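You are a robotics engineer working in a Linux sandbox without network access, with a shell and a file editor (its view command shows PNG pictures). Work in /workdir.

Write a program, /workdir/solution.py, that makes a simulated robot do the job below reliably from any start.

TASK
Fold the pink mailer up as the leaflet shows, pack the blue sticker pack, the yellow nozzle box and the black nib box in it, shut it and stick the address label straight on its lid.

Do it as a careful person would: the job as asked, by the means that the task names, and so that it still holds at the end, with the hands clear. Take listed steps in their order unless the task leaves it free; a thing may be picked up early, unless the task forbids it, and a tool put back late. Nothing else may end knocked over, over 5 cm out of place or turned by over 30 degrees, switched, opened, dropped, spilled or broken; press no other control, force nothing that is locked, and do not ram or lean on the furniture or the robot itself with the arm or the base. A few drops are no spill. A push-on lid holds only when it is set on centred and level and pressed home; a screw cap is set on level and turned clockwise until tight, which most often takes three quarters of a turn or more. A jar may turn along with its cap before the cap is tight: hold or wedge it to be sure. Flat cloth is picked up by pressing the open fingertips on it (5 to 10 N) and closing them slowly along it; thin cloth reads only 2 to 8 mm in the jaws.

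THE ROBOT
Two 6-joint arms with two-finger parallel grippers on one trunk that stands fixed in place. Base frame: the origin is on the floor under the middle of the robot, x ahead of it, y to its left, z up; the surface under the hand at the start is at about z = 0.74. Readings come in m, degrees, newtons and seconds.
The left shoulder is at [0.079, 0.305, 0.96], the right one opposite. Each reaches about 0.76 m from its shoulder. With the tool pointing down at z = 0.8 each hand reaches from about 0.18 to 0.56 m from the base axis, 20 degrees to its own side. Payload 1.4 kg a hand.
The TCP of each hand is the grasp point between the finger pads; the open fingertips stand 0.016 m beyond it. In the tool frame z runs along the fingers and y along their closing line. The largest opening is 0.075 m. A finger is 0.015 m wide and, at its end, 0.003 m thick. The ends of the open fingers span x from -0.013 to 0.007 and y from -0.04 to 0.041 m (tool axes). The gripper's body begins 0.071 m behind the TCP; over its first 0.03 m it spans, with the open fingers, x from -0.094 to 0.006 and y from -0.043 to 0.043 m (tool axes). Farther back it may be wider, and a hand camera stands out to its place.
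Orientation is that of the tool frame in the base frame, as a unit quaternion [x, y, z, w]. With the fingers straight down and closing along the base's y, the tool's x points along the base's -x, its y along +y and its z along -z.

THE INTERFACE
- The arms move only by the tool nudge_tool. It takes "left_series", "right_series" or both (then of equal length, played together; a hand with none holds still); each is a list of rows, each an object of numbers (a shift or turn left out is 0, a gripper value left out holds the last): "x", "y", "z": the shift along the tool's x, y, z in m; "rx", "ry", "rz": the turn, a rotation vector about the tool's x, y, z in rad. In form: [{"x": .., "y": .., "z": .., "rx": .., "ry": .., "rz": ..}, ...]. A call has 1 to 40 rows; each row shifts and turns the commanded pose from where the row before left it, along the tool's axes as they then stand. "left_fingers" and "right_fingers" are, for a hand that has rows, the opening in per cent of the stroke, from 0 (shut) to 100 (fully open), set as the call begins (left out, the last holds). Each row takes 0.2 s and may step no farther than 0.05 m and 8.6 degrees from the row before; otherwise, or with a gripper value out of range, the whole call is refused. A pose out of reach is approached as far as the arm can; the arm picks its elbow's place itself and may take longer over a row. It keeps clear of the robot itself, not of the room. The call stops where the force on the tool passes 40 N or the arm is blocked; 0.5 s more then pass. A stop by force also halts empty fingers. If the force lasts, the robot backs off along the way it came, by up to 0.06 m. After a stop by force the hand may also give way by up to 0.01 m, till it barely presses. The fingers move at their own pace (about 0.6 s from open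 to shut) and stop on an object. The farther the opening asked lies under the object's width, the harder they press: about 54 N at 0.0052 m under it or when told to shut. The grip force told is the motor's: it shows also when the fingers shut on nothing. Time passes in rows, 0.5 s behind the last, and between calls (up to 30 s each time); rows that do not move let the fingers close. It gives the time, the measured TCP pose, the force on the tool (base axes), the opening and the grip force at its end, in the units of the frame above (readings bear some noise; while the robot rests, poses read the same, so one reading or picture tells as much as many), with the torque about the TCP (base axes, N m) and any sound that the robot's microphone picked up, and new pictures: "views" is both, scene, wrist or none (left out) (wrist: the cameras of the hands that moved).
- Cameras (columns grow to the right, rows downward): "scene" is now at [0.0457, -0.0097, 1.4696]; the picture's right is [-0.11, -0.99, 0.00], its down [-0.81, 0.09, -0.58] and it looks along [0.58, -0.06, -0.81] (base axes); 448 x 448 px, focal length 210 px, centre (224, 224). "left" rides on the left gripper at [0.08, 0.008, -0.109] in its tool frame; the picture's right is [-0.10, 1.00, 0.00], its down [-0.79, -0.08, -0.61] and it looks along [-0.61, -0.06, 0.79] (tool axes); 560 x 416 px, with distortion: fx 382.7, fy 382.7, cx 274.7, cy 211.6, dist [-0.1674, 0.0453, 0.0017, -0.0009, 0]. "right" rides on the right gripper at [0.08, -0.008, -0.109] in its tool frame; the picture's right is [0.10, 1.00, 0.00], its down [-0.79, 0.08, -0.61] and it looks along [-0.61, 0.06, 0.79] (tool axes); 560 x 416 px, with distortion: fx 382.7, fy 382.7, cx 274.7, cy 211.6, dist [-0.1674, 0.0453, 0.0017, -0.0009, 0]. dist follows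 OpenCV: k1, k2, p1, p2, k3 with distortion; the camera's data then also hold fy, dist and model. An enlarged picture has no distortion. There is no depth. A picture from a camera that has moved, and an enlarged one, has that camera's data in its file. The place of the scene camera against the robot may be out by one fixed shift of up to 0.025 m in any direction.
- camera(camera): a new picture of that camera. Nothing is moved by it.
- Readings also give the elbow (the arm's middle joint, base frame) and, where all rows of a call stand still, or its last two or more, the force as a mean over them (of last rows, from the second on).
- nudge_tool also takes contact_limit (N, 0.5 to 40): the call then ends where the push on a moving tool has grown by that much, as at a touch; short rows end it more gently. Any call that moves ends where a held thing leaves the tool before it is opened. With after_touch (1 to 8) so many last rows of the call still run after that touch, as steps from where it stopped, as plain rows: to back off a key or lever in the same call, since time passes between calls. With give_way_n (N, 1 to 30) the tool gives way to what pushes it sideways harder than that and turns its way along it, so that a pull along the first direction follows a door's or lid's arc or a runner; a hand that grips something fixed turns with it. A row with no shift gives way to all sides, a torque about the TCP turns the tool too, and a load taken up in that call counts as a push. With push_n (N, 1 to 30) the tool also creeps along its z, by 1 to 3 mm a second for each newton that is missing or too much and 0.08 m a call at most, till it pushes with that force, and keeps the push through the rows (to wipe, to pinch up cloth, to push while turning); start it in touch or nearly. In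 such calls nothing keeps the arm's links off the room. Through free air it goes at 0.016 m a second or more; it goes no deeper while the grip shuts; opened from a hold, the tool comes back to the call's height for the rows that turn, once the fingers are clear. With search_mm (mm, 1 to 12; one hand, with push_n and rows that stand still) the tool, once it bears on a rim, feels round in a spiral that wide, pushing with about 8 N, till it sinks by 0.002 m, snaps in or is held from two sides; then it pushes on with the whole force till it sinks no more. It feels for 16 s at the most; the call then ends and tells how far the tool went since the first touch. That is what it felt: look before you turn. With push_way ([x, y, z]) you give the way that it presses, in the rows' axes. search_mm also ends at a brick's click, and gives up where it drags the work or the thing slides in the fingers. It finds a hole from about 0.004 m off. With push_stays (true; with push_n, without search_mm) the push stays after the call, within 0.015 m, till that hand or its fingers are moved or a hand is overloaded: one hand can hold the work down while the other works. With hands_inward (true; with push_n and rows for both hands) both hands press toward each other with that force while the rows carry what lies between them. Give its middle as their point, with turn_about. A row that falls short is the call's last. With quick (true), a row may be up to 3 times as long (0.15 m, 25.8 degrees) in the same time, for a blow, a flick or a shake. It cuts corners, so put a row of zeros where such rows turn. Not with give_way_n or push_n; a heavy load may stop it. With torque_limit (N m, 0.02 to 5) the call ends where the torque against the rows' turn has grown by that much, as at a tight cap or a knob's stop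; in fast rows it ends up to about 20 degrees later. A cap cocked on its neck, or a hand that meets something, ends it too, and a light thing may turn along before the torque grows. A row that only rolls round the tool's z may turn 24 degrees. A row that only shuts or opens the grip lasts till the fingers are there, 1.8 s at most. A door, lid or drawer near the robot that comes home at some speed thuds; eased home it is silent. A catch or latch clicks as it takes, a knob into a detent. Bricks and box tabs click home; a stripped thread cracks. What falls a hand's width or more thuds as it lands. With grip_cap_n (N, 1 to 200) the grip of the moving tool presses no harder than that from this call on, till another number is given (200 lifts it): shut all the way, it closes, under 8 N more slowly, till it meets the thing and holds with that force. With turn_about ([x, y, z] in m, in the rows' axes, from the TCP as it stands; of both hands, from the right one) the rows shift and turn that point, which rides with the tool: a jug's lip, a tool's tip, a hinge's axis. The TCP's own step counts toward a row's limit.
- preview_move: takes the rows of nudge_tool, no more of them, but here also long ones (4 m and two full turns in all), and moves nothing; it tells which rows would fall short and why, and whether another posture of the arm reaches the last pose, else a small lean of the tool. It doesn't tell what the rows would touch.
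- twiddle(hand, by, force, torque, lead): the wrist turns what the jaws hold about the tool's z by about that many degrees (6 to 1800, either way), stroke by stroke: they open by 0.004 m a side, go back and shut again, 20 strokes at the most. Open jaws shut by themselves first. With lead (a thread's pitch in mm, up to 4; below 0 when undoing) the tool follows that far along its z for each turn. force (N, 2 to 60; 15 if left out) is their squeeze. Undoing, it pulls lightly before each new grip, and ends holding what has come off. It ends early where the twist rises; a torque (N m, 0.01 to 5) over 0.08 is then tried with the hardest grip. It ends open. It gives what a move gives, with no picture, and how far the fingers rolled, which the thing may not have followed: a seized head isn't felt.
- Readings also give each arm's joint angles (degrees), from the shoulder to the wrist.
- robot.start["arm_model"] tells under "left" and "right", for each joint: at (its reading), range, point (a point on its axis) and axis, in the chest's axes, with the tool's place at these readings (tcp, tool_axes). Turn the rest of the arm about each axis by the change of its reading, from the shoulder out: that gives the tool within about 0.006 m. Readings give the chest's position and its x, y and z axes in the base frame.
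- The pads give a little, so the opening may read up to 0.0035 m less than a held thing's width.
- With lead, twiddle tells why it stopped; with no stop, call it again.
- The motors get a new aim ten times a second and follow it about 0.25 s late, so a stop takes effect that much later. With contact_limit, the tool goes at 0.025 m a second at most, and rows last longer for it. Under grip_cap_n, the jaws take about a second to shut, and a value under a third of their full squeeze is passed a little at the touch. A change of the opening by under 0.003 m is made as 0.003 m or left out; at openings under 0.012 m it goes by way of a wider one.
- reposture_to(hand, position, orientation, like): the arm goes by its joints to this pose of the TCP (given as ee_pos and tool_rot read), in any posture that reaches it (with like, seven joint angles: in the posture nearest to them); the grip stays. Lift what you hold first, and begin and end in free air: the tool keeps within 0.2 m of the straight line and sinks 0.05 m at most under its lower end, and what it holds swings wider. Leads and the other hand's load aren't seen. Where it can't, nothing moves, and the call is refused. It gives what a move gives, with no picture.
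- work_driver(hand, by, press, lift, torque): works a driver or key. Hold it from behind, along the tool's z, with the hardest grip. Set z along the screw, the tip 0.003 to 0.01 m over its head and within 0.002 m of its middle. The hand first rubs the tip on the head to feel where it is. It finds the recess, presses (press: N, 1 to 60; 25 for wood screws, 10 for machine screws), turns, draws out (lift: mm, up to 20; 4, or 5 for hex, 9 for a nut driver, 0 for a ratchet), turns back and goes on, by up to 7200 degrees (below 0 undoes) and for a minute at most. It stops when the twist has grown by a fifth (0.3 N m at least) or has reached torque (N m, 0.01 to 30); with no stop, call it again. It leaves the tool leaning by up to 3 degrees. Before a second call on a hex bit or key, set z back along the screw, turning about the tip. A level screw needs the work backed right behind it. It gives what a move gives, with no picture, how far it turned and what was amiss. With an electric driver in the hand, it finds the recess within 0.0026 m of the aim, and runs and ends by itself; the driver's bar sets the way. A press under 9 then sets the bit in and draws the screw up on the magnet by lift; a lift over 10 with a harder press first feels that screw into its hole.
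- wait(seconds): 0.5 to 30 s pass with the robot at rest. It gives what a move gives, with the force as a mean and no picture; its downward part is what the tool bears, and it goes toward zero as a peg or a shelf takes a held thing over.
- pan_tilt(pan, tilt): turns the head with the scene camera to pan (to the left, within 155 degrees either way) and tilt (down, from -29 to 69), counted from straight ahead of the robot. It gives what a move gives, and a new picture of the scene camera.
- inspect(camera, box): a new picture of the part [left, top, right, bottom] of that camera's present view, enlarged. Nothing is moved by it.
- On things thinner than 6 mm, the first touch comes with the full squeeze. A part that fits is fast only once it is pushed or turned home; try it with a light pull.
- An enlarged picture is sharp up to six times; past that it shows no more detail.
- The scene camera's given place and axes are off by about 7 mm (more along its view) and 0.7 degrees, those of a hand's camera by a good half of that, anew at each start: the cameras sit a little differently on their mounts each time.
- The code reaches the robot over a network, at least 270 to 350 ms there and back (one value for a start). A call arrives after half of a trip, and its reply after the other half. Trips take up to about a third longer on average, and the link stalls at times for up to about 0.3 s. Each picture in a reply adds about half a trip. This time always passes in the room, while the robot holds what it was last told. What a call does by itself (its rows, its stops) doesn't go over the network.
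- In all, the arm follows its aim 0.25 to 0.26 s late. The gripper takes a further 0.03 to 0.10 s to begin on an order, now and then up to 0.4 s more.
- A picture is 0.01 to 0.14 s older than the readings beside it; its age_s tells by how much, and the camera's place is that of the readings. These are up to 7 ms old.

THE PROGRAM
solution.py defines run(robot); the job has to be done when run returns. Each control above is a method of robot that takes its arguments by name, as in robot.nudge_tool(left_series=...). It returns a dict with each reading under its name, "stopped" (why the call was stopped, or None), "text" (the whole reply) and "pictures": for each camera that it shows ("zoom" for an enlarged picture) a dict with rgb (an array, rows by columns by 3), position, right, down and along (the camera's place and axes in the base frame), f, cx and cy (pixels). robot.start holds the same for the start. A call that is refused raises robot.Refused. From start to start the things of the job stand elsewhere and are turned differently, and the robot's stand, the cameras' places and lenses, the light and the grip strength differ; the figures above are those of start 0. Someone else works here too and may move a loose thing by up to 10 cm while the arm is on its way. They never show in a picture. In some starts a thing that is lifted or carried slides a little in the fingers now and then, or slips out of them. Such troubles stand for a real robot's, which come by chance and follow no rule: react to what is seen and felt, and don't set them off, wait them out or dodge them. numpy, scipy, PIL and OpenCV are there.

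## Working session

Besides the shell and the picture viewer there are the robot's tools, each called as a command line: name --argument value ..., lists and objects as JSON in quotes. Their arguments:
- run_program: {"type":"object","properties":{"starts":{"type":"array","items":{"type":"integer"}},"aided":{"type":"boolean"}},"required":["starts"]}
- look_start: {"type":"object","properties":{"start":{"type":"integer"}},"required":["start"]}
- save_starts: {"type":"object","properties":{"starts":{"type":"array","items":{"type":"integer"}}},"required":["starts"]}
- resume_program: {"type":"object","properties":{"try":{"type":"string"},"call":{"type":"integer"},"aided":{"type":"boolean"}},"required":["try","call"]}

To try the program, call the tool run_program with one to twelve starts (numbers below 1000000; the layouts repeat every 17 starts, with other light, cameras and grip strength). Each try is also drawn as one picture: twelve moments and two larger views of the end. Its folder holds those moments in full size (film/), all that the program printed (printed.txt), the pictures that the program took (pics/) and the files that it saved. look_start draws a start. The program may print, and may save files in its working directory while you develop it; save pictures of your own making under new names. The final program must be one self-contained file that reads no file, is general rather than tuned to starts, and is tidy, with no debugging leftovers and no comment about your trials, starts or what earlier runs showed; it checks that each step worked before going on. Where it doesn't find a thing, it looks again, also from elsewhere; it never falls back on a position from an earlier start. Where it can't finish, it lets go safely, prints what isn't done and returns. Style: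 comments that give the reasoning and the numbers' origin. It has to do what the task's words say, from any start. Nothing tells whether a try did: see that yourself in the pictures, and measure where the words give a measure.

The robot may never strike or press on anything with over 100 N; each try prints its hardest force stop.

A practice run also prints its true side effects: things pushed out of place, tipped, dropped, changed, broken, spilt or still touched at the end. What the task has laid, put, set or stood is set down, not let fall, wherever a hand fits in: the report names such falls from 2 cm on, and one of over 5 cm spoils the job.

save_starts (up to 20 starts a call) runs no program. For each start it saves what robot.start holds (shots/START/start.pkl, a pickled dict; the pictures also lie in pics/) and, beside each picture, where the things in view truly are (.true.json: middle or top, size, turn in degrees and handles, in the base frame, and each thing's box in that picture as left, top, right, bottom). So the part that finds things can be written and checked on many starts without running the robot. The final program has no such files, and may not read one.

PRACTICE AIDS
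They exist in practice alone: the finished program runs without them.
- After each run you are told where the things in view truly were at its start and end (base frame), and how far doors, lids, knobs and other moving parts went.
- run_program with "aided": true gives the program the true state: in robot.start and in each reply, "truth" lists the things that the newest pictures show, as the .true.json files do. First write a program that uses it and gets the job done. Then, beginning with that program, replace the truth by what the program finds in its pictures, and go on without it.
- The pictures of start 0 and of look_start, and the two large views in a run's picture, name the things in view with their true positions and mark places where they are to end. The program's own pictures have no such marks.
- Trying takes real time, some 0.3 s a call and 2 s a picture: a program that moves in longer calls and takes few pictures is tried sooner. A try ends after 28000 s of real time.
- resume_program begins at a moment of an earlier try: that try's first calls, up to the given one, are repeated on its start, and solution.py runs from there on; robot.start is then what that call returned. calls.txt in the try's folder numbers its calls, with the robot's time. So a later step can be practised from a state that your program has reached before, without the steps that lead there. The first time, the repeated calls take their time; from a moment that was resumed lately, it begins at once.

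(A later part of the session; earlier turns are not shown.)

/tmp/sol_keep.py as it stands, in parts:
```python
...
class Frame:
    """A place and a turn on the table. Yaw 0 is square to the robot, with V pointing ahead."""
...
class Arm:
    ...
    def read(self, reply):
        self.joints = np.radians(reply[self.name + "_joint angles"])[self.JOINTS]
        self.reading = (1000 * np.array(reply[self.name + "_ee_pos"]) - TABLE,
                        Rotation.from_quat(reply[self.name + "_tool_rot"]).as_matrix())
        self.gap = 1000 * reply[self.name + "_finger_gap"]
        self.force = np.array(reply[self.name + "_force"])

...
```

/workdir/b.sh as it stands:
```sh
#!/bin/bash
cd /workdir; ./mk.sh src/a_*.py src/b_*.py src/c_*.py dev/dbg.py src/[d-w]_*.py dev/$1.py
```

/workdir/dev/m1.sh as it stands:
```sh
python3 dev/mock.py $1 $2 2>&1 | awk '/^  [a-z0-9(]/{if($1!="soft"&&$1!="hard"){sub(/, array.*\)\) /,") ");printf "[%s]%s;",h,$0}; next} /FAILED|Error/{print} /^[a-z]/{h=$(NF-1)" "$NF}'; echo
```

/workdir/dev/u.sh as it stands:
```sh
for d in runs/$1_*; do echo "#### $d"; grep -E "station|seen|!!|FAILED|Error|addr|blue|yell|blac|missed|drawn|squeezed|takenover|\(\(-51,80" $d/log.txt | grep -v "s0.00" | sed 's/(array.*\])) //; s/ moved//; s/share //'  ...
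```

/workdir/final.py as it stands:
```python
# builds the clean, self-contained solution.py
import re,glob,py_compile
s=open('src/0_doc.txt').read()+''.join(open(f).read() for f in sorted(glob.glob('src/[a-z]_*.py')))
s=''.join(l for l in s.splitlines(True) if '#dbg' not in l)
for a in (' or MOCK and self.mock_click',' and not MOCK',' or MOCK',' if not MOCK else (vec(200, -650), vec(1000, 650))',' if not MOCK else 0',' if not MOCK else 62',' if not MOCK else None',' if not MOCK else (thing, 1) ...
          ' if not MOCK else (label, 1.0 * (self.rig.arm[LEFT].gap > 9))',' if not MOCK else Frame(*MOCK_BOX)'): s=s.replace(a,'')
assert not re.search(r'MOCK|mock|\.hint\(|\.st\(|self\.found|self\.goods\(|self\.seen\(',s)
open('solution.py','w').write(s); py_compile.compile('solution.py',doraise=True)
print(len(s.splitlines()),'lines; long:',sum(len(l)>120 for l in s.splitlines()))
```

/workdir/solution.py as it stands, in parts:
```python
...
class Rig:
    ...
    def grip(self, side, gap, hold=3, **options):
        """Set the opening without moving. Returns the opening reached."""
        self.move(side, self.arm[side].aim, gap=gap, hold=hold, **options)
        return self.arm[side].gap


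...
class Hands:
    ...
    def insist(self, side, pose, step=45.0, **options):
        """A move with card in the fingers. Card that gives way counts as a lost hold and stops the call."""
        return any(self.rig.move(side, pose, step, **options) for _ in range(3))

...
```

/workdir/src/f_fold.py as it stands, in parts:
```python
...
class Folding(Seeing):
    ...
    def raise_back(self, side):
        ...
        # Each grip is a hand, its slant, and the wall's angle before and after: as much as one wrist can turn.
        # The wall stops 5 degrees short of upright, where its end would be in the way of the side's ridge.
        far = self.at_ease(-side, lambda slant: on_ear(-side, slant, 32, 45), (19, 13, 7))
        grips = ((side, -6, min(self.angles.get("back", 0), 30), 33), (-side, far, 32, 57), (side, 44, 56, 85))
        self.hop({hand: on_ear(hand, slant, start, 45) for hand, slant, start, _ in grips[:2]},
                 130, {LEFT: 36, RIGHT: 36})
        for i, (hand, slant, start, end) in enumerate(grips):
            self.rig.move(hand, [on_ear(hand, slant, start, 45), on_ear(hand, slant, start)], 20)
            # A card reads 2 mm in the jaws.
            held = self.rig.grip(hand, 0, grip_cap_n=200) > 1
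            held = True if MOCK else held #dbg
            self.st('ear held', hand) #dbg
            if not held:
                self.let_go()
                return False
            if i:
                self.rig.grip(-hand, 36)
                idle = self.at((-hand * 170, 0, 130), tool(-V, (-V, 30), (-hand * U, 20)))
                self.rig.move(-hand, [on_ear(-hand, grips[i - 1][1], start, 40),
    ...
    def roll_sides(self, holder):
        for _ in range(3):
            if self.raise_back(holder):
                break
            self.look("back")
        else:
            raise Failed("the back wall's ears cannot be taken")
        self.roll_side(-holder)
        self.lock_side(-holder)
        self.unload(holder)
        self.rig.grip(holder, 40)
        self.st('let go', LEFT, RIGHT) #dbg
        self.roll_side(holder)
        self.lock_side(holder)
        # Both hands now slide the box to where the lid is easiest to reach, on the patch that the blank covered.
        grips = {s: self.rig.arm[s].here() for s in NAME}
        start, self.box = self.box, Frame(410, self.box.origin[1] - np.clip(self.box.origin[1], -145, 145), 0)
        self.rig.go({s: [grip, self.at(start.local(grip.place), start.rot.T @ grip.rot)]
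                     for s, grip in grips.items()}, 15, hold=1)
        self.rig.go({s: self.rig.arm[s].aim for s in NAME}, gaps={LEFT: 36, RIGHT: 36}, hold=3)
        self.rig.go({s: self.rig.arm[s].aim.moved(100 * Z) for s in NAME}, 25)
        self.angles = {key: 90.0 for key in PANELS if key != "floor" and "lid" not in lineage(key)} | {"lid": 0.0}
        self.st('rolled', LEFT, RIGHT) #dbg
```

```bash
cd /workdir && python3 - <<'E'
p='src/f_fold.py'; s=open(p).read()
s=s.replace("""        # Both hands now slide the box to where the lid is easiest to reach, on the patch that the blank covered.
""","""        # Both hands now slide the box to where the lid is easiest to reach: nearly to the middle, but
        # by less than the 147 mm that each side has cleared by folding up.
""")
s=s.replace("Frame(410, self.box.origin[1] - np.clip(self.box.origin[1], -145, 145), 0)","Frame(400, 0.15 * self.box.origin[1], 0)")
open(p,'w').write(s)
E
./b.sh x5; for a in "12 374,0,-4" "13 374,-24,0" "3 374,-36,0" "7 374,-102,0" "16 368,-138,0" "11 374,52,0" "15 378,-82,0" "9 384,-60,0"; do echo $a; done | xargs -P2 -L1 bash -c 'Q=1 bash dev/m1.sh $0 $1 > /tmp/mock_$0.txt'; for n in 12 13 3 7 16 11 15 9; do echo "-- $n $(cat /tmp/mock_$n.txt)"; done
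```

```text
-- 12 [left side]  before feed=13(l:plate/feeder);[the lid]  ready elbow=37(l);[the lid]  released elbow=37(l);[label on]  peeled feed=0(l:f-a/label);
-- 13 [the lid]  ready elbow=37(l);[the lid]  released elbow=37(l);[label on]  peeled feed=0(l:f-a/label);
-- 3 [the lid]  ready elbow=36(l);[the lid]  released elbow=36(l);[label on]  peeled feed=0(l:f-a/label);
-- 7 [left side]  before feed=13(l:plate/feeder);[the goods]  held elbow=40(r);[the goods]  over elbow=41(r);[the goods]  on top elbow=36(r);[the lid]  ready elbow=35(l);[the lid]  released elbow=35(l);[label on]  peeled feed=0(l:f-a/label);
-- 16 [left side]  before feed=14(l:plate/feeder);[side walls]  ear held elbow=37(l);[the lid]  ready elbow=33(l) feed=8(l:cam/feeder);[the lid]  released elbow=33(l) feed=13(l:cam/feeder);[label on]  peeled feed=0(l:f-a/label);
-- 11 [left side]  touch feed=14(l:f+b/feeder);[left side]  before feed=11(l:plate/label);[the lid]  ready elbow=38(l);[the lid]  released elbow=38(l);[label on]  peeled feed=0(l:f-a/label);
-- 15 [left side]  touch feed=13(l:f+b/feeder);[left side]  before feed=12(l:plate/feeder);[the lid]  ready elbow=35(l);[the lid]  released elbow=35(l);[label on]  peeled feed=0(l:f-a/label);
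-- 9 [left side]  touch feed=14(l:f+b/feeder);[left side]  before feed=11(l:plate/feeder);[the goods]  on top elbow=35(r);[the lid]  ready elbow=36(l);[the lid]  released elbow=36(l);[label on]  peeled feed=0(l:f-a/label);
```

```bash
cd /workdir && python3 - <<'E'
p='src/f_fold.py'; s=open(p).read()
s=s.replace("""            # A card reads 2 mm in the jaws.
            held = self.rig.grip(hand, 0, grip_cap_n=200) > 1
""","""            self.insist(hand, self.rig.arm[hand].aim, gap=0, hold=3, grip_cap_n=200)
            # A card reads 2 mm in the jaws.
            held = 1 < self.rig.arm[hand].gap < 6
""")
open(p,'w').write(s)
E
python3 final.py; python3 -m pyflakes solution.py 2>&1 | head; ./b.sh x5; Q=1 bash dev/m1.sh 6 370,-170,3
```

```text
1851 lines; long: 0
python3.13: No module named pyflakes
[back ear]  flat elbow=38(l);[back ear]  rest elbow=39(l);[left side]  touch feed=8(l:f+b/feeder);[left side]  22 feed=11(l:f+b/feeder);[left side]  before feed=10(l:f+b/feeder);[side walls]  ear held elbow=41(l);[the lid]  ready elbow=32(l);[the lid]  released elbow=32(l);[label on]  peeled feed=0(l:f-a/label);
```

run_program --starts '[278,280]'

```text
start 278: the program ran to its end; ended at 838 s after 348 calls; force stops 0; side effects: none; picture: runs/079_start278/film.png
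truly, at the start (base frame, m): pink mailer middle [0.387, -0.163, 0.741], turned -116.0 degrees; blue sticker pack middle [0.4, -0.515, 0.756], turned 98.0 degrees; pink mailer inside top [0.391, -0.165, 0.743], turned -116.0 degrees; yellow nozzle box middle [0.316, -0.528, 0.756], turned 98.0 degrees; black nib box middle [0.485, -0.503, 0.756], turned 98.0 degrees; address label middle [0.352, 0.213, 0.815], turned -103.0 degrees; order goods board middle [0.4, -0.515, 0.744], turned 98.0 degrees; pink mailer right inner wall middle [0.293, -0.357, 0.741], turned to 0.0 degrees (shut 90.0, open 0.0); pink mailer left front ear middle [0.355, -0.004, 0.741], turned to -0.0 degrees (shut 90.0, open 0.0); pink mailer right wall top middle [0.31, -0.323, 0.741], turned to 0.0 degrees (shut 90.0, open 0.0); pink mailer front wall middle [0.298, -0.12, 0.741], turned to 0.0 degrees (shut 90.0, open 0.0); pink mailer right back ear middle [0.419, -0.322, 0.741], turned to 0.0 degrees (shut 90.0, open 0.0); pink mailer right outer wall middle [0.326, -0.288, 0.741], turned to 0.0 degrees (shut 90.0, open 0.0); pink mailer left outer wall middle [0.448, -0.038, 0.741], turned to 0.0 degrees (shut 90.0, open 0.0); pink mailer left wall top middle [0.465, -0.003, 0.741], turned to 0.0 degrees (shut 90.0, open 0.0); pink mailer right lid wing middle [0.514, -0.356, 0.741], turned to 0.0 degrees (shut 90.0, open 0.0)
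truly, at the end (base frame, m): address label middle [0.399, -0.045, 0.812], turned -97.0 degrees; order goods board middle [0.4, -0.515, 0.744], turned 98.0 degrees; label feeder middle [0.389, 0.205, 0.777], turned -103.0 degrees; pink mailer right wall top middle [0.392, -0.128, 0.813], turned to 82.4 degrees (shut 90.0, open 0.0)
truly, parts that move: pink mailer right inner wall turns from 90 (shut) to 0 (open) degrees: 0 at the start, 0 to 134.7 on the way, 97 at the end; pink mailer left front ear turns from 90 (shut) to 0 (open) degrees: -0 at the start, -4.7 to 172 on the way, 89.6 at the end; pink mailer right wall top turns from 90 (shut) to 0 (open) degrees: 0 at the start, 0 to 84.2 on the way, 82.4 at the end; pink mailer front wall turns from 90 (shut) to 0 (open) degrees: 0 at the start, 0 to 137.1 on the way, 89.2 at the end; pink mailer right back ear turns from 90 (shut) to 0 (open) degrees: 0 at the start, 0 to 172 on the way, 89.6 at the end; pink mailer right outer wall turns from 90 (shut) to 0 (open) degrees: 0 at the start, -0.1 to 90.5 on the way, 89.7 at the end; pink mailer left outer wall turns from 90 (shut) to 0 (open) degrees: 0 at the start, 0 to 90.5 on the way, 89.6 at the end; pink mailer left wall top turns from 90 (shut) to 0 (open) degrees: 0 at the start, 0 to 87.2 on the way, 85.8 at the end

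start 280: the program ran to its end; ended at 656 s after 304 calls; force stops 0; side effects: none; picture: runs/079_start280/film.png
truly, at the start (base frame, m): pink mailer middle [0.434, -0.065, 0.741], turned -124.0 degrees; blue sticker pack middle [0.483, -0.454, 0.756], turned 150.0 degrees; pink mailer inside top [0.437, -0.068, 0.743], turned -124.0 degrees; yellow nozzle box middle [0.441, -0.528, 0.756], turned 150.0 degrees; black nib box middle [0.525, -0.38, 0.756], turned 150.0 degrees; address label middle [0.472, 0.309, 0.815], turned -88.0 degrees; label feeder middle [0.51, 0.311, 0.777], turned -88.0 degrees; pink mailer left front ear middle [0.423, 0.096, 0.741], turned to -0.0 degrees (shut 90.0, open 0.0); order goods board middle [0.483, -0.454, 0.744], turned 150.0 degrees; pink mailer right inner wall middle [0.314, -0.245, 0.741], turned to 0.0 degrees (shut 90.0, open 0.0); pink mailer left inner wall middle [0.554, 0.115, 0.741], turned to 0.0 degrees (shut 90.0, open 0.0); pink mailer right wall top middle [0.335, -0.213, 0.741], turned to 0.0 degrees (shut 90.0, open 0.0); pink mailer left wall top middle [0.532, 0.083, 0.741], turned to 0.0 degrees (shut 90.0, open 0.0); pink mailer left outer wall middle [0.511, 0.05, 0.741], turned to 0.0 degrees (shut 90.0, open 0.0); pink mailer front wall middle [0.351, -0.01, 0.741], turned to 0.0 degrees (shut 90.0, open 0.0)
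truly, at the end (base frame, m): pink mailer middle [0.403, -0.016, 0.741], turned -88.0 degrees; blue sticker pack middle [0.403, 0.035, 0.751], turned 179.0 degrees; pink mailer inside top [0.407, -0.016, 0.743], turned -88.0 degrees; yellow nozzle box middle [0.404, -0.024, 0.751], turned -178.0 degrees; black nib box middle [0.525, -0.38, 0.756], turned 150.0 degrees; address label middle [0.472, 0.309, 0.815], turned -88.0 degrees; order goods board middle [0.483, -0.454, 0.744], turned 150.0 degrees; label feeder middle [0.51, 0.311, 0.777], turned -88.0 degrees
truly, parts that move: pink mailer left front ear turns from 90 (shut) to 0 (open) degrees: -0 at the start, -6.2 to 172 on the way, 89.6 at the end; pink mailer right inner wall turns from 90 (shut) to 0 (open) degrees: 0 at the start, 0 to 110.1 on the way, 85.7 at the end; pink mailer left inner wall turns from 90 (shut) to 0 (open) degrees: 0 at the start, 0 to 117.3 on the way, 88.8 at the end; pink mailer right wall top turns from 90 (shut) to 0 (open) degrees: 0 at the start, 0 to 99 on the way, 93.7 at the end; pink mailer left wall top turns from 90 (shut) to 0 (open) degrees: 0 at the start, 0 to 91.6 on the way, 90.6 at the end; pink mailer left outer wall turns from 90 (shut) to 0 (open) degrees: 0 at the start, 0 to 91.4 on the way, 89.6 at the end; pink mailer front wall turns from 90 (shut) to 0 (open) degrees: 0 at the start, 0 to 138 on the way, 89.2 at the end; pink mailer right back ear turns from 90 (shut) to 0 (open) degrees: 0 at the start, 0 to 172 on the way, 89.6 at the end
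```

```bash
cd /workdir; bash dev/u.sh 079 | fold -w 220 | head -60; tail -12 runs/079_start280/log.txt | cut -c1-200; tail -22 runs/079_start278/log.txt | cut -c1-200
```

```text
#### runs/079_start278
 [14] addr [338. 208.] -13 s0.84 | [16] blue [ 390. -518.] 98 s0.98 | [18] yell [ 306. -530.] 99 s0.91 | [20] blac [ 473. -506.] 99 s0.89 |station [ 366. -172. 0.] 4| seen [ 365. -169.] y1.0 [-3. -1.] 0.90| seen [ 367. -
171.] y2.7 [-1. 1.] 0.91| seen [ 362. -171.] y2.7 [ 0. -5.] 0.89 front:10| seen [ 362. -171.] y3.0 [0. 0.] 0.85 front:79| seen [ 364. -172.] y2.8 [1. 2.] 0.83 front earL:98| seen [ 366. -171.] y2.8 [-1. 2.] 0.82 front ea
rR:95| seen [ 366. -171.] y2.6 [0. 0.] 0.83 back earL:96| seen [ 366. -172.] y2.6 [1. 0.] 0.81 back earR:91| seen [ 367. -173.] y2.7 [0. 0.] 0.77 outerL:38 innerL:20| seen [ 367. -172.] y2.9 [-0. 0.] 0.78 outerR:35 inner
R:29| !! 170 stopped in row 3 (left hand): the held thing left the tool; the commanded pose is now the m|[173]squeezed l(-105,25,32.3)F(-6,-3,7)g9 r(103,29,42.1)F(1,-1,13)g2 |[180]squeezed l(-103,25,29.9)F(-9,-4,5)g9 r(1
03,29,42.0)F(2,-0,11)g2 |[187]squeezed l(-103,24,29.8)F(-4,-1,4)g9 r(104,29,41.9)F(2,-0,11)g2 | !! 192 stopped in row 3 (left hand): the held thing left the tool; the commanded pose is now the m|[195]squeezed l(-101,24,2
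6.8)F(-6,-3,6)g9 r(105,29,42.1)F(3,1,10)g2 | !! 198 heard: click, click|[211]squeezed r(111,30,32.8)F(10,-3,11)g9 l(-97,-41,77.8)F(-1,-3,21)g9 | !! 216 heard: click, click| seen [408. -24.] y-2.9 [-1. 8.] 0.77| [227] blu
e [ 390. -518.] 98 s0.98 | [230] blue [ 388. -524.] 99 s0.90 | seen [408. -25.] y-2.8 [ 0. -0.] 0.74| [240] blue [412. 24.] -3 s0.83 | [242] yell [ 306. -530.] 99 s0.90 | [245] yell [ 303. -538.] 99 s0.77 | seen [408. -2
4.] y-2.8 [-0. 0.] 0.75| [255] yell [404. -33.] -3 s0.92 | [255] blac [402. 15.] -3 s0.20 | [257] blac [ 473. -505.] 99 s0.90 | [260] blac [ 471. -511.] 99 s0.75 | seen [408. -25.] y-2.5 [ 1. -0.] 0.73| [270] blac [404. 
-84.] -3 s0.80 | seen [409. -23.] y-2.4 [-2. 1.] 0.70 wingR:97| seen [410. -25.] y-2.4 [2. 2.] 0.69 wingL:97| seen [408. -26.] y-2.8 [ 0. -2.] 0.67 tuck:54|[314]((-51,80,13,5),([2.2,-5.6,-1.1])) r(-3,-47,81.1)F(1,-3,7)g6
1 l(-0,66,53.8)F(1,6,-1)g0 |[315]takenover r(-2,8,99.1)F(1,0,4)g75 l(-0,71,56.2)F(-2,-6,0)g0 | seen [392. -33.] y-6.3 [ 8. -14.] 0.72 lid:94 tuck:85| [322] addr [338. 208.] -13 s0.84 | [323] addr [342. 210.] -13 s0.72 | 
[334] addr [362. 230.] -10 s0.06 | seen [391. -32.] y-6.1 [-1. -1.] 0.73 lid:94| [348] addr [385. -49.] -6 s0.75 
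#### runs/079_start280
 [14] addr [484. 298.] 2 s0.85 | [16] blue [ 486. -462.] 150 s0.94 | [18] yell [ 443. -536.] 150 s0.85 | [20] blac [ 442. -657.] -1 s0.58 |station [366. -82. 0.] 0| seen [387. -73.] y-9.2 [-9. 21.] 0.88| seen [372. -82.]
 y-3.7 [-0. 6.] 0.89| seen [374. -82.] y-3.7 [-0. 2.] 0.87 front:12| seen [374. -82.] y-3.7 [ 0. -0.] 0.84 front:81| seen [380. -84.] y-3.7 [1. 5.] 0.82 front earL:95| seen [383. -82.] y-3.4 [-2. 4.] 0.82 front earR:95| 
seen [371. -83.] y-1.3 [1. 5.] 0.85| seen [372. -83.] y-1.4 [-0. 0.] 0.83 back earL:98| seen [372. -83.] y-1.3 [-0. 0.] 0.80 back earR:92| seen [372. -83.] y-1.3 [0. 0.] 0.73 outerL:44 innerL:19| seen [372. -83.] y-1.3 [
0. 0.] 0.73 outerR:36 innerR:28|[175]squeezed l(-105,27,30.5)F(-9,-3,8)g9 r(102,31,42.1)F(1,0,8)g2 |[182]squeezed l(-103,27,29.9)F(-5,-3,4)g9 r(103,31,42.2)F(1,1,9)g2 | !! 185 heard: click, click|[196]squeezed r(108,33,3
5.0)F(8,-6,8)g9 l(-99,-38,78.9)F(-1,-4,23)g9 | !! 201 stopped in row 4 (right hand): the held thing left the tool; the commanded pose is now the |[204]squeezed r(108,23,26.7)F(7,-1,4)g9 l(-98,-36,78.9)F(-3,-2,18)g9 | !! 
207 heard: click, click| seen [412. -24.] y0.7 [11. 12.] 0.57| [220] blue [ 486. -462.] 150 s0.94 | [223] blue [ 484. -468.] 150 s0.80 | seen [412. -24.] y0.7 [0. 0.] 0.58| [233] blue [412. 23.] 1 s0.75 | [235] yell [ 44
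3. -536.] 150 s0.84 | [238] yell [ 440. -542.] 150 s0.66 | seen [412. -24.] y0.6 [-0. 0.] 0.59| [248] yell [412. -33.] 1 s0.94 | [248] blac [404. 45.] 7 s0.29 | [250] blac [ 442. -657.] -1 s0.58 | [253] blac [ 418. -679.
] 7 s0.12 | seen [412. -24.] y0.6 [ 0. -0.] 0.60| [255] blac [402. 37.] -23 s0.27 | [257] blac [ 442. -657.] -1 s0.58 | [260] blac [ 422. -680.] 7 s0.12 | seen [412. -24.] y0.7 [-0. -0.] 0.57| [262] blac [404. 45.] 7 s0.
29 | [264] blac [ 442. -657.] -1 s0.58 | [267] blac [ 418. -680.] 8 s0.10 | seen [412. -24.] y0.6 [0. 0.] 0.57| [269] blac [406. 47.] 1 s0.28 | [271] blac [ 442. -657.] -1 s0.58 | [274] blac [ 420. -681.] 3 s0.12 | seen 
[412. -24.] y0.6 [0. 0.] 0.60| [276] blac [404. 41.] 13 s0.28 | [278] blac [ 442. -657.] -2 s0.58 | [281] blac [ 418. -680.] 3 s0.12 | seen [412. -24.] y0.6 [-0. -0.] 0.61| [283] blac [400. 39.] -17 s0.27 | [285] blac [ 
442. -657.] -2 s0.58 | [288] blac [ 418. -680.] 7 s0.11 | seen [412. -24.] y0.7 [0. 0.] 0.58| [290] blac [402. 47.] 1 s0.29 | [292] blac [ 442. -657.] -1 s0.58 | [295] blac [ 418. -680.] 7 s0.13 | seen [412. -24.] y0.7 [
-0. -0.] 0.59| [297] blac [404. 43.] 7 s0.28 | [299] blac [ 442. -657.] -2 s0.58 | [302] blac [ 418. -679.] 7 s0.12 | seen [412. -24.] y0.6 [0. 0.] 0.55| [304] blac [406. 39.] 13 s0.27 |FAILED the black nib box is not pa
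cked
    [290] blac [402.  47.] 1 s0.29 
    [292] blac [ 442. -657.] -1 s0.58 
    [295] blac [ 418. -680.] 7 s0.13 
[297]look 
    seen [412. -24.] y0.7 moved [-0. -0.] share 0.59
    [297] blac [404.  43.] 7 s0.28 
    [299] blac [ 442. -657.] -2 s0.58 
    [302] blac [ 418. -679.] 7 s0.12 
[304]look 
    seen [412. -24.] y0.6 moved [0. 0.] share 0.55
    [304] blac [406.  39.] 13 s0.27 
FAILED the black nib box is not packed
[316]home r(4,-6,71.9)F(3,-3,13)g75 l(-0,71,56.3)F(-2,-6,1)g0 
[318]released r(1,-3,195.1)F(3,-4,-3)g75 
[320]look 
    seen [392. -33.] y-6.3 moved [  8. -14.] share 0.72 lid:94 tuck:85
== shut the lid: call 320 t=766
    [322] addr [338. 208.] -13 s0.84 
    [323] addr [342. 210.] -13 s0.72 
   soft [ -0.2 -21.   87.7] -21.882917236212553 86.8298245314679 0.5 [ 1.7 -0.1  0.2] 6.0
   hard [ -0.2 -21.1  87.7] 0.5 [ 1.4 -0.9 -0.7] 5.8
[334]peeled l(-238,-86,175.6)F(1,1,-1)g0 
    [334] addr [362. 230.] -10 s0.06 
    glance [0. 0.] 0.1 0.75
[338]laid l(17,-21,84.9)F(-1,0,2)g0 
[340]held l(17,-21,84.7)F(0,0,0)g0 r(83,45,70.3)F(0,-3,11)g0 
[342]open l(16,-61,84.2)F(3,1,-2)g17 r(83,44,70.4)F(0,-1,11)g0 
[343]left r(83,44,70.5)F(0,-1,10)g0 
[346]stuck r(17,-38,142.0)F(1,-0,-3)g0 
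[348]look 
    seen [391. -32.] y-6.1 moved [-1. -1.] share 0.73 lid:94
    [348] addr [385. -49.] -6 s0.75 
== stick the label on: call 348 t=838
== see that the lid has stayed shut: call 348 t=838
```

View /workdir/runs/079_start278/film.png

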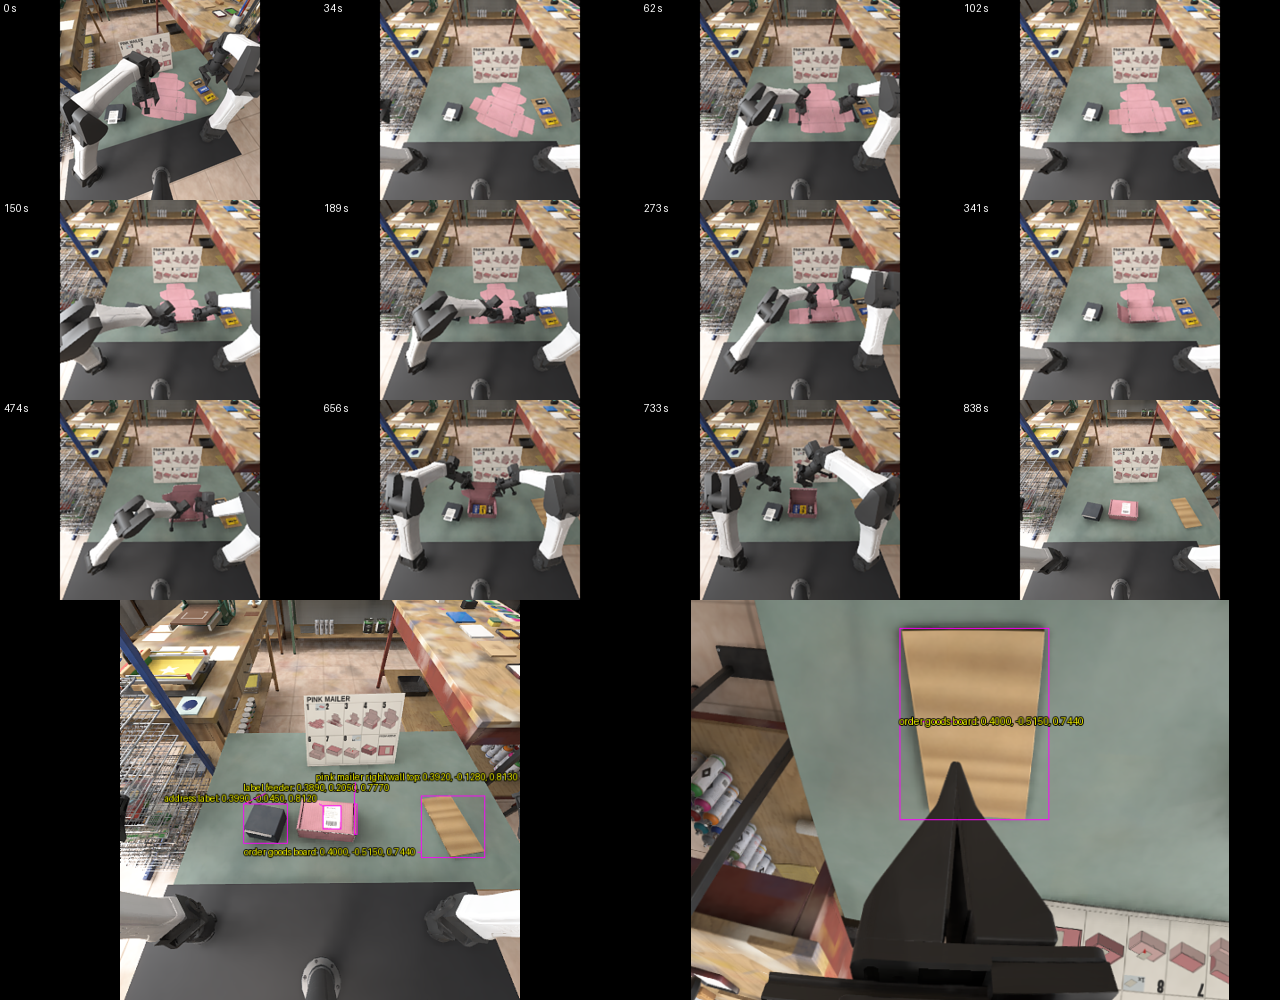

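View /workdir/runs/079_start280/film.png

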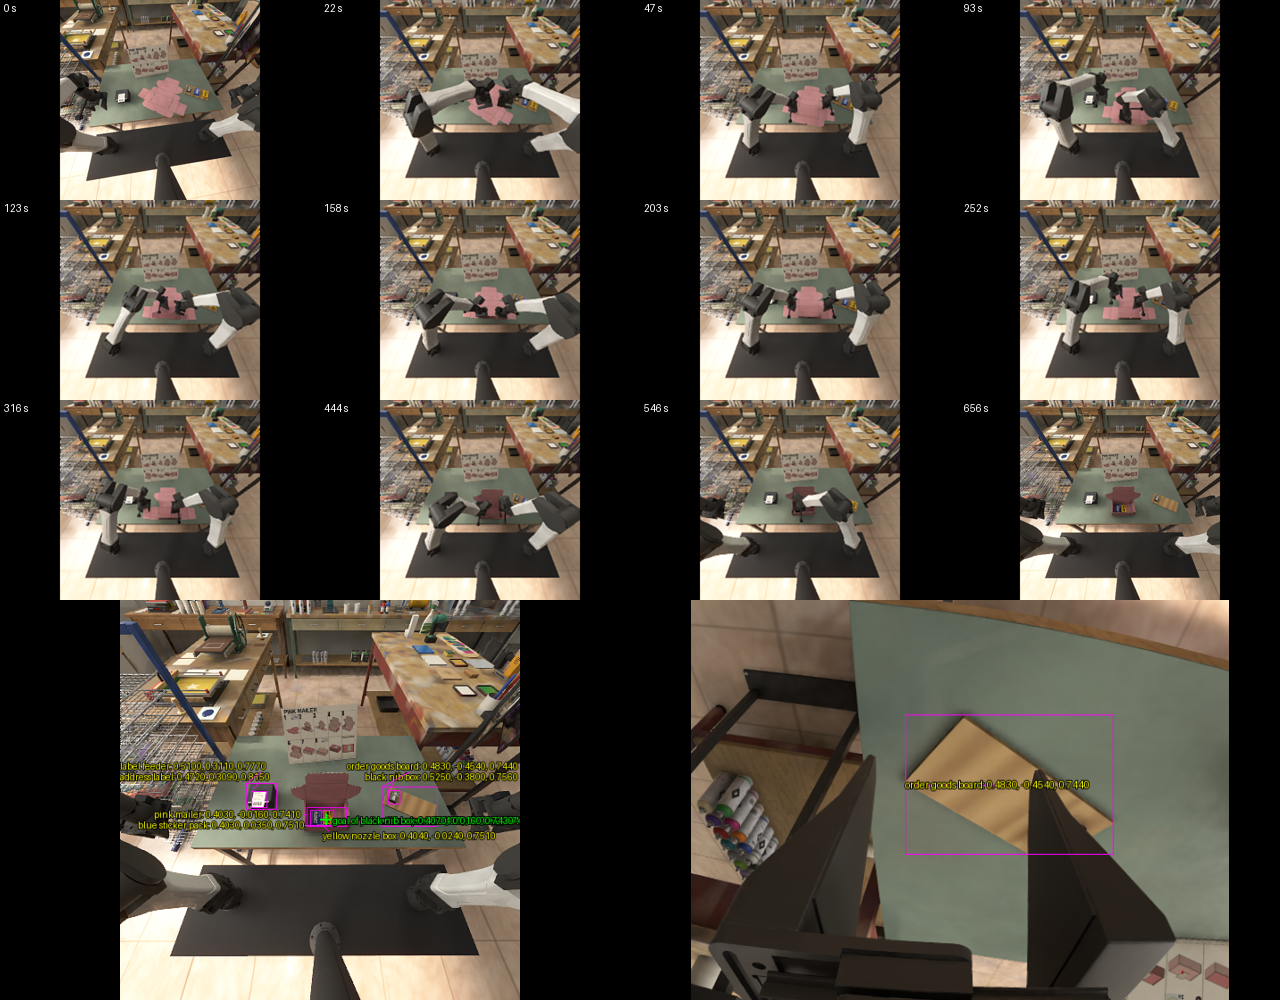

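```bash
cd /workdir && cat src/e_seeing.py | sed -n 1,400p
```

```text
# Length, width and height of each thing, as measured in pictures.
GOODS = {"blue sticker pack": (85, 52, 16), "yellow nozzle box": (75, 48, 16), "black nib box": (70, 40, 16)}
LABEL = (90, 60, 0)
BOARD, FEEDER = 8.0, 75.0               # the heights at which the goods and the label lie
# From where the hands picture the blank: the fingertips' place, the camera's swing, the lean forward and outward.
POSTURES = ((130, 70, 170, 0, 5, 10), (110, 110, 130, 0, 35, 12), (140, -20, 125, 0, 0, 28),
            (100, 20, 150, 45, 18, 18), (90, -20, 125, 90, 5, 30), (105, -40, 190, 80, 12, 12))


class Seeing(Hands):
    """Finding the things, and keeping track of them."""

    def hand_views(self):
        return [HandView(self.rig.reply["pictures"][arm.name], arm)
                for arm in self.rig.arm.values() if arm.name in self.rig.reply["pictures"]]

    def scene_view(self, points=None, margin=0.0):
        """The head camera's picture, enlarged around `points`, and corrected once the camera is calibrated."""
        if points is None:
            view = View(self.rig.robot.camera(camera="scene")["pictures"]["scene"])
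        else:
            pixels = self.scene.project(np.concatenate([points + margin * way for way in (U, -U, V, -V)]))[0]
            middle, half = (pixels.min(0) + pixels.max(0)) / 2, max(38, np.ptp(pixels, axis=0).max() / 2 + 4)
            size = np.array(self.scene.light.shape[::-1] * 2)
            window = np.r_[middle - half, middle + half].clip(0, size).astype(int).tolist()
            view = View(self.rig.robot.inspect(camera="scene", box=window)["pictures"]["zoom"])
        view.shift_by(self.scene_error, view.place)
        return view

    def park(self):
        """Both hands up and out to the sides, where they hide nothing from the head camera."""
        poses = {s: Pose(vec(240, -s * 525, 230), tool(-U, (s * V - U, 12))) for s in NAME}
        away = {s: pose for s, pose in poses.items()
                if np.linalg.norm(self.rig.arm[s].aim.at(TIP) - pose.place) > 30 or s in self.rig.adrift}
        if away:
            self.hop(away, 120)

    def looks(self, points, margin):
        """Pictures of a place, for as long as more are wanted: from the head, then from each hand."""
        self.park()
        yield self.scene_view(points, margin)
        middle = points.mean(0)
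        for side in sorted(NAME, key=lambda s: s * middle[1]):
            # A hand's camera looks 37 degrees ahead of its fingers.
            place = vec(np.clip(middle[0] - 110, 250, 380), -side * np.clip(-side * middle[1], 0, 480), 300)
            self.hop({side: Pose(place, tool(-U))}, 300, {side: OPEN}, hold=1, views="wrist")
            views = self.hand_views()
            self.park()
            yield from views

    def find_mailer(self):
        self.rig.go({s: arm.aim.moved() for s, arm in self.rig.arm.items()}, gaps={LEFT: OPEN, RIGHT: OPEN})
        self.park()
        for pan in (0, 25, -25):
            self.scene = View(self.rig.robot.pan_tilt(pan=pan, tilt=57)["pictures"]["scene"])
            self.box = find_blank(self.scene)
            if self.box:
                return
        raise Failed("the flat mailer is not to be seen")

    def calibrate_arms(self):
        """Picture the blank from postures like those of the work to come, and fit the errors of arms and head."""
        for _ in range(3):
            stand = Frame(np.clip(self.box.origin[0], 350, 400), np.clip(self.box.origin[1], -90, 90), 0)
            views = []
            for u, v, z, swing, forward, outward in POSTURES:
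                rot = {s: tool(turn(Z, s * swing) @ -V, (-V, forward), (s * U, outward)) for s in NAME}
                self.rig.go({s: stand.pose(vec(s * u, v, z), rot[s]) for s in NAME}, hold=2, views="wrist")
                views += self.hand_views()
            self.park()
            if MOCK: return #dbg
            before, self.scene = self.box, self.scene_view()
            self.box = find_blank(self.scene) or before
            # The pictures only fit together if nobody has moved the blank meanwhile.
            if np.linalg.norm(self.box.origin - before.origin) < 12 and abs(wrap(self.box.yaw - before.yaw)) < 6:
                break
        self.box, errors = calibrate(list(self.rig.arm.values()), views, self.box)
        print('cal', np.array([e for _, e in errors]), *[f'\n  {np.degrees(a.offsets)} {a.shift} {a.mount[:3]}' for a in self.rig.arm.values()]) #dbg
        for arm in self.rig.arm.values():
            arm.rebase()
        blank = Mailer(self.box, {})
        view = self.scene_view(blank.corners(), 30)
        place, rot = view.place, view.rot
        view.shift_by(np.r_[self.box.origin - match_outline(blank, [view], 50, 3).box.origin, ZERO], place)
        fit_mailer(blank, [view], (15, 0.012), reach=(12, 8, 5, 3, 2), backed_too=False)
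        self.scene_error = np.r_[view.place - place, unspin(view.rot @ rot.T)]
        self.scene.shift_by(self.scene_error, self.scene.place)
        self.set_gauge() #dbg

    def survey(self):
        self.find_mailer()
        self.calibrate_arms()
        self.table = find_table(self.scene) if not MOCK else (vec(200, -650), vec(1000, 650))
        self.find_label()
        for name in GOODS:
            self.find_thing(name)

    def look(self, *creases):
        """Measure where the mailer stands, and the angles of the creases that were worked on."""
        if MOCK: self.park(); self.hint(self.angles); return self.st('look') #dbg
        choices = {crease: range(0, 111, 5) for crease in creases}
        best = (Mailer(self.box, self.angles), 0.0)
        for shift, swing in ((25, 10), (120, 40), (25, 10)):
            guess = Mailer(best[0].box, self.angles)
            for view in self.looks(guess.corners(), shift):
                fitted = track(match_outline(guess, [view], shift, swing), view, choices)
                best = fitted if fitted[1] > best[1] else best
                if shift < 100 or best[1] > 0.3:
                    break
            # In a close view half of the edges or more are found when the fit is right, and a fifth when it is wrong.
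            if best[1] > 0.4 and shift < 100:
                break
        self.seen(*best, creases, view) #dbg
        if best[1] < 0.25:
            raise Failed("the mailer is not to be seen")
        self.box, self.angles, self.view = best[0].box, best[0].angles, view

    def glance(self):
        """Check, with the hands where they are, that the mailer has not been moved; look properly if it has."""
        if MOCK: return #dbg
        guess = Mailer(self.box, self.angles)
        mailer, share = track(guess, self.scene_view(guess.corners(), 25), {})
        print('    glance', self.box.local(mailer.box.origin)[:2], round(mailer.box.yaw - self.box.yaw, 1), round(share, 2)) #dbg
        if share < 0.35 or np.linalg.norm(mailer.box.origin - self.box.origin) > 4:
            self.look()

    def spot(self, view, colour, size, base, near, span):
        """A closer fit of a block that has been seen at about `near`."""
        return find_block(view, colour, size, base, near.origin - span, near.origin + span,
                          near.yaw + np.arange(-9, 10, 1.0), 1.0)

    def behind_hands(self, view, height):
        """Circles (middle, radius) on a level plane, in which a picture shows a gripper or next to one."""
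        tools = [view.tool] if isinstance(view, HandView) else [arm.reading for arm in self.rig.arm.values()]
        parts = [place + rot @ vec(x, y, z) for place, rot in tools for y in (-30, 30)
                 for x, z in ((0, 5), (-20, -30), (-15, -75), (-60, -55), (-75, -95))]
        scales = [(view.place[2] - height) / max(30, view.place[2] - part[2]) for part in parts]
        return [(view.place + scale * (part - view.place), 25 + 20 * scale) for part, scale in zip(parts, scales)]

    def search(self, name, colour, size, base, yaws, least):
        """Look for a thing around where it was last seen, then all over the table."""
        table = self.table[0] + 20, vec(750, self.table[1][1] - 20)
        # A thing may have been moved by 100 mm. Goods that have not been seen yet lie within 200 mm of the others.
        known = [frame.origin[:2] for key, frame in self.places.items() if {key, name} <= set(GOODS)]
        known, span = ([self.places[name].origin[:2]], 130) if name in self.places else (known, 200)
        regions = [np.clip(np.mean(known, 0) + vec([-span], [span]), *table)] if known else []
        # The feeder and the hands are as black as the nib box. The feeder's middle lies 38 mm behind the label's.
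        feeder = [(self.places["address label"].world(38 * V), 150)] if name in GOODS else []
        for low, high in regions + [table]:
            for view in self.looks(np.c_[[low, high, (low[0], high[1]), (high[0], low[1])], np.zeros(4)], 40):
                wrong = feeder + self.behind_hands(view, base + size[2])
                for _ in range(3):
                    frame = find_block(view, colour, size, base, low, high, yaws, 2.5, wrong)[0]
                    close = view if isinstance(view, HandView) else self.scene_view(frame.origin[None] + base * Z, 90)
                    frame = find_block(close, colour, size, base, frame.origin - 28, frame.origin + 28, yaws, 2.0)[0]
                    frame, score = self.spot(close, colour, size, base, frame, 6)
                    self.found(name, frame, score) #dbg
                    if score > least:
                        self.places[name] = frame
                        return frame, close
                    wrong.append((frame.origin, 60))
        raise Failed(f"the {name} is not to be seen")

    def find_thing(self, name):
        """One of the goods, and the height of what it lies on."""
        if MOCK: self.park(); c, y = things.place(START % 17, name); self.places.setdefault(name, Frame(c[0], c[1], y)); return self.places[name], 8 #dbg
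        colour, size = name.split()[0], GOODS[name]
        thing, view = self.search(name, colour, size, BOARD, range(0, 180, 6), 0.38)
        beside = thing.world([(s * (size[1] / 2 + 14), v, 0) for s in NAME for v in (-25, 0, 25)])
        around = view.sample(view.pink, view.project(beside)[0])
        if (around < GREEN).mean() > 0.6 or (around > 2 * PINK).mean() > 0.6:
            return self.spot(view, colour, size, 0.0, thing, 12)[0], 0.0
        return thing, BOARD

    def find_label(self):
        if MOCK: self.park(); c, y = things.place(START % 17, 'address label'); self.places['address label'] = Frame(c[0], c[1], y + 90); return self.places['address label'] #dbg
        return self.search("address label", "white", LABEL, FEEDER, range(-78, 79, 6), 0.43)[0]
```

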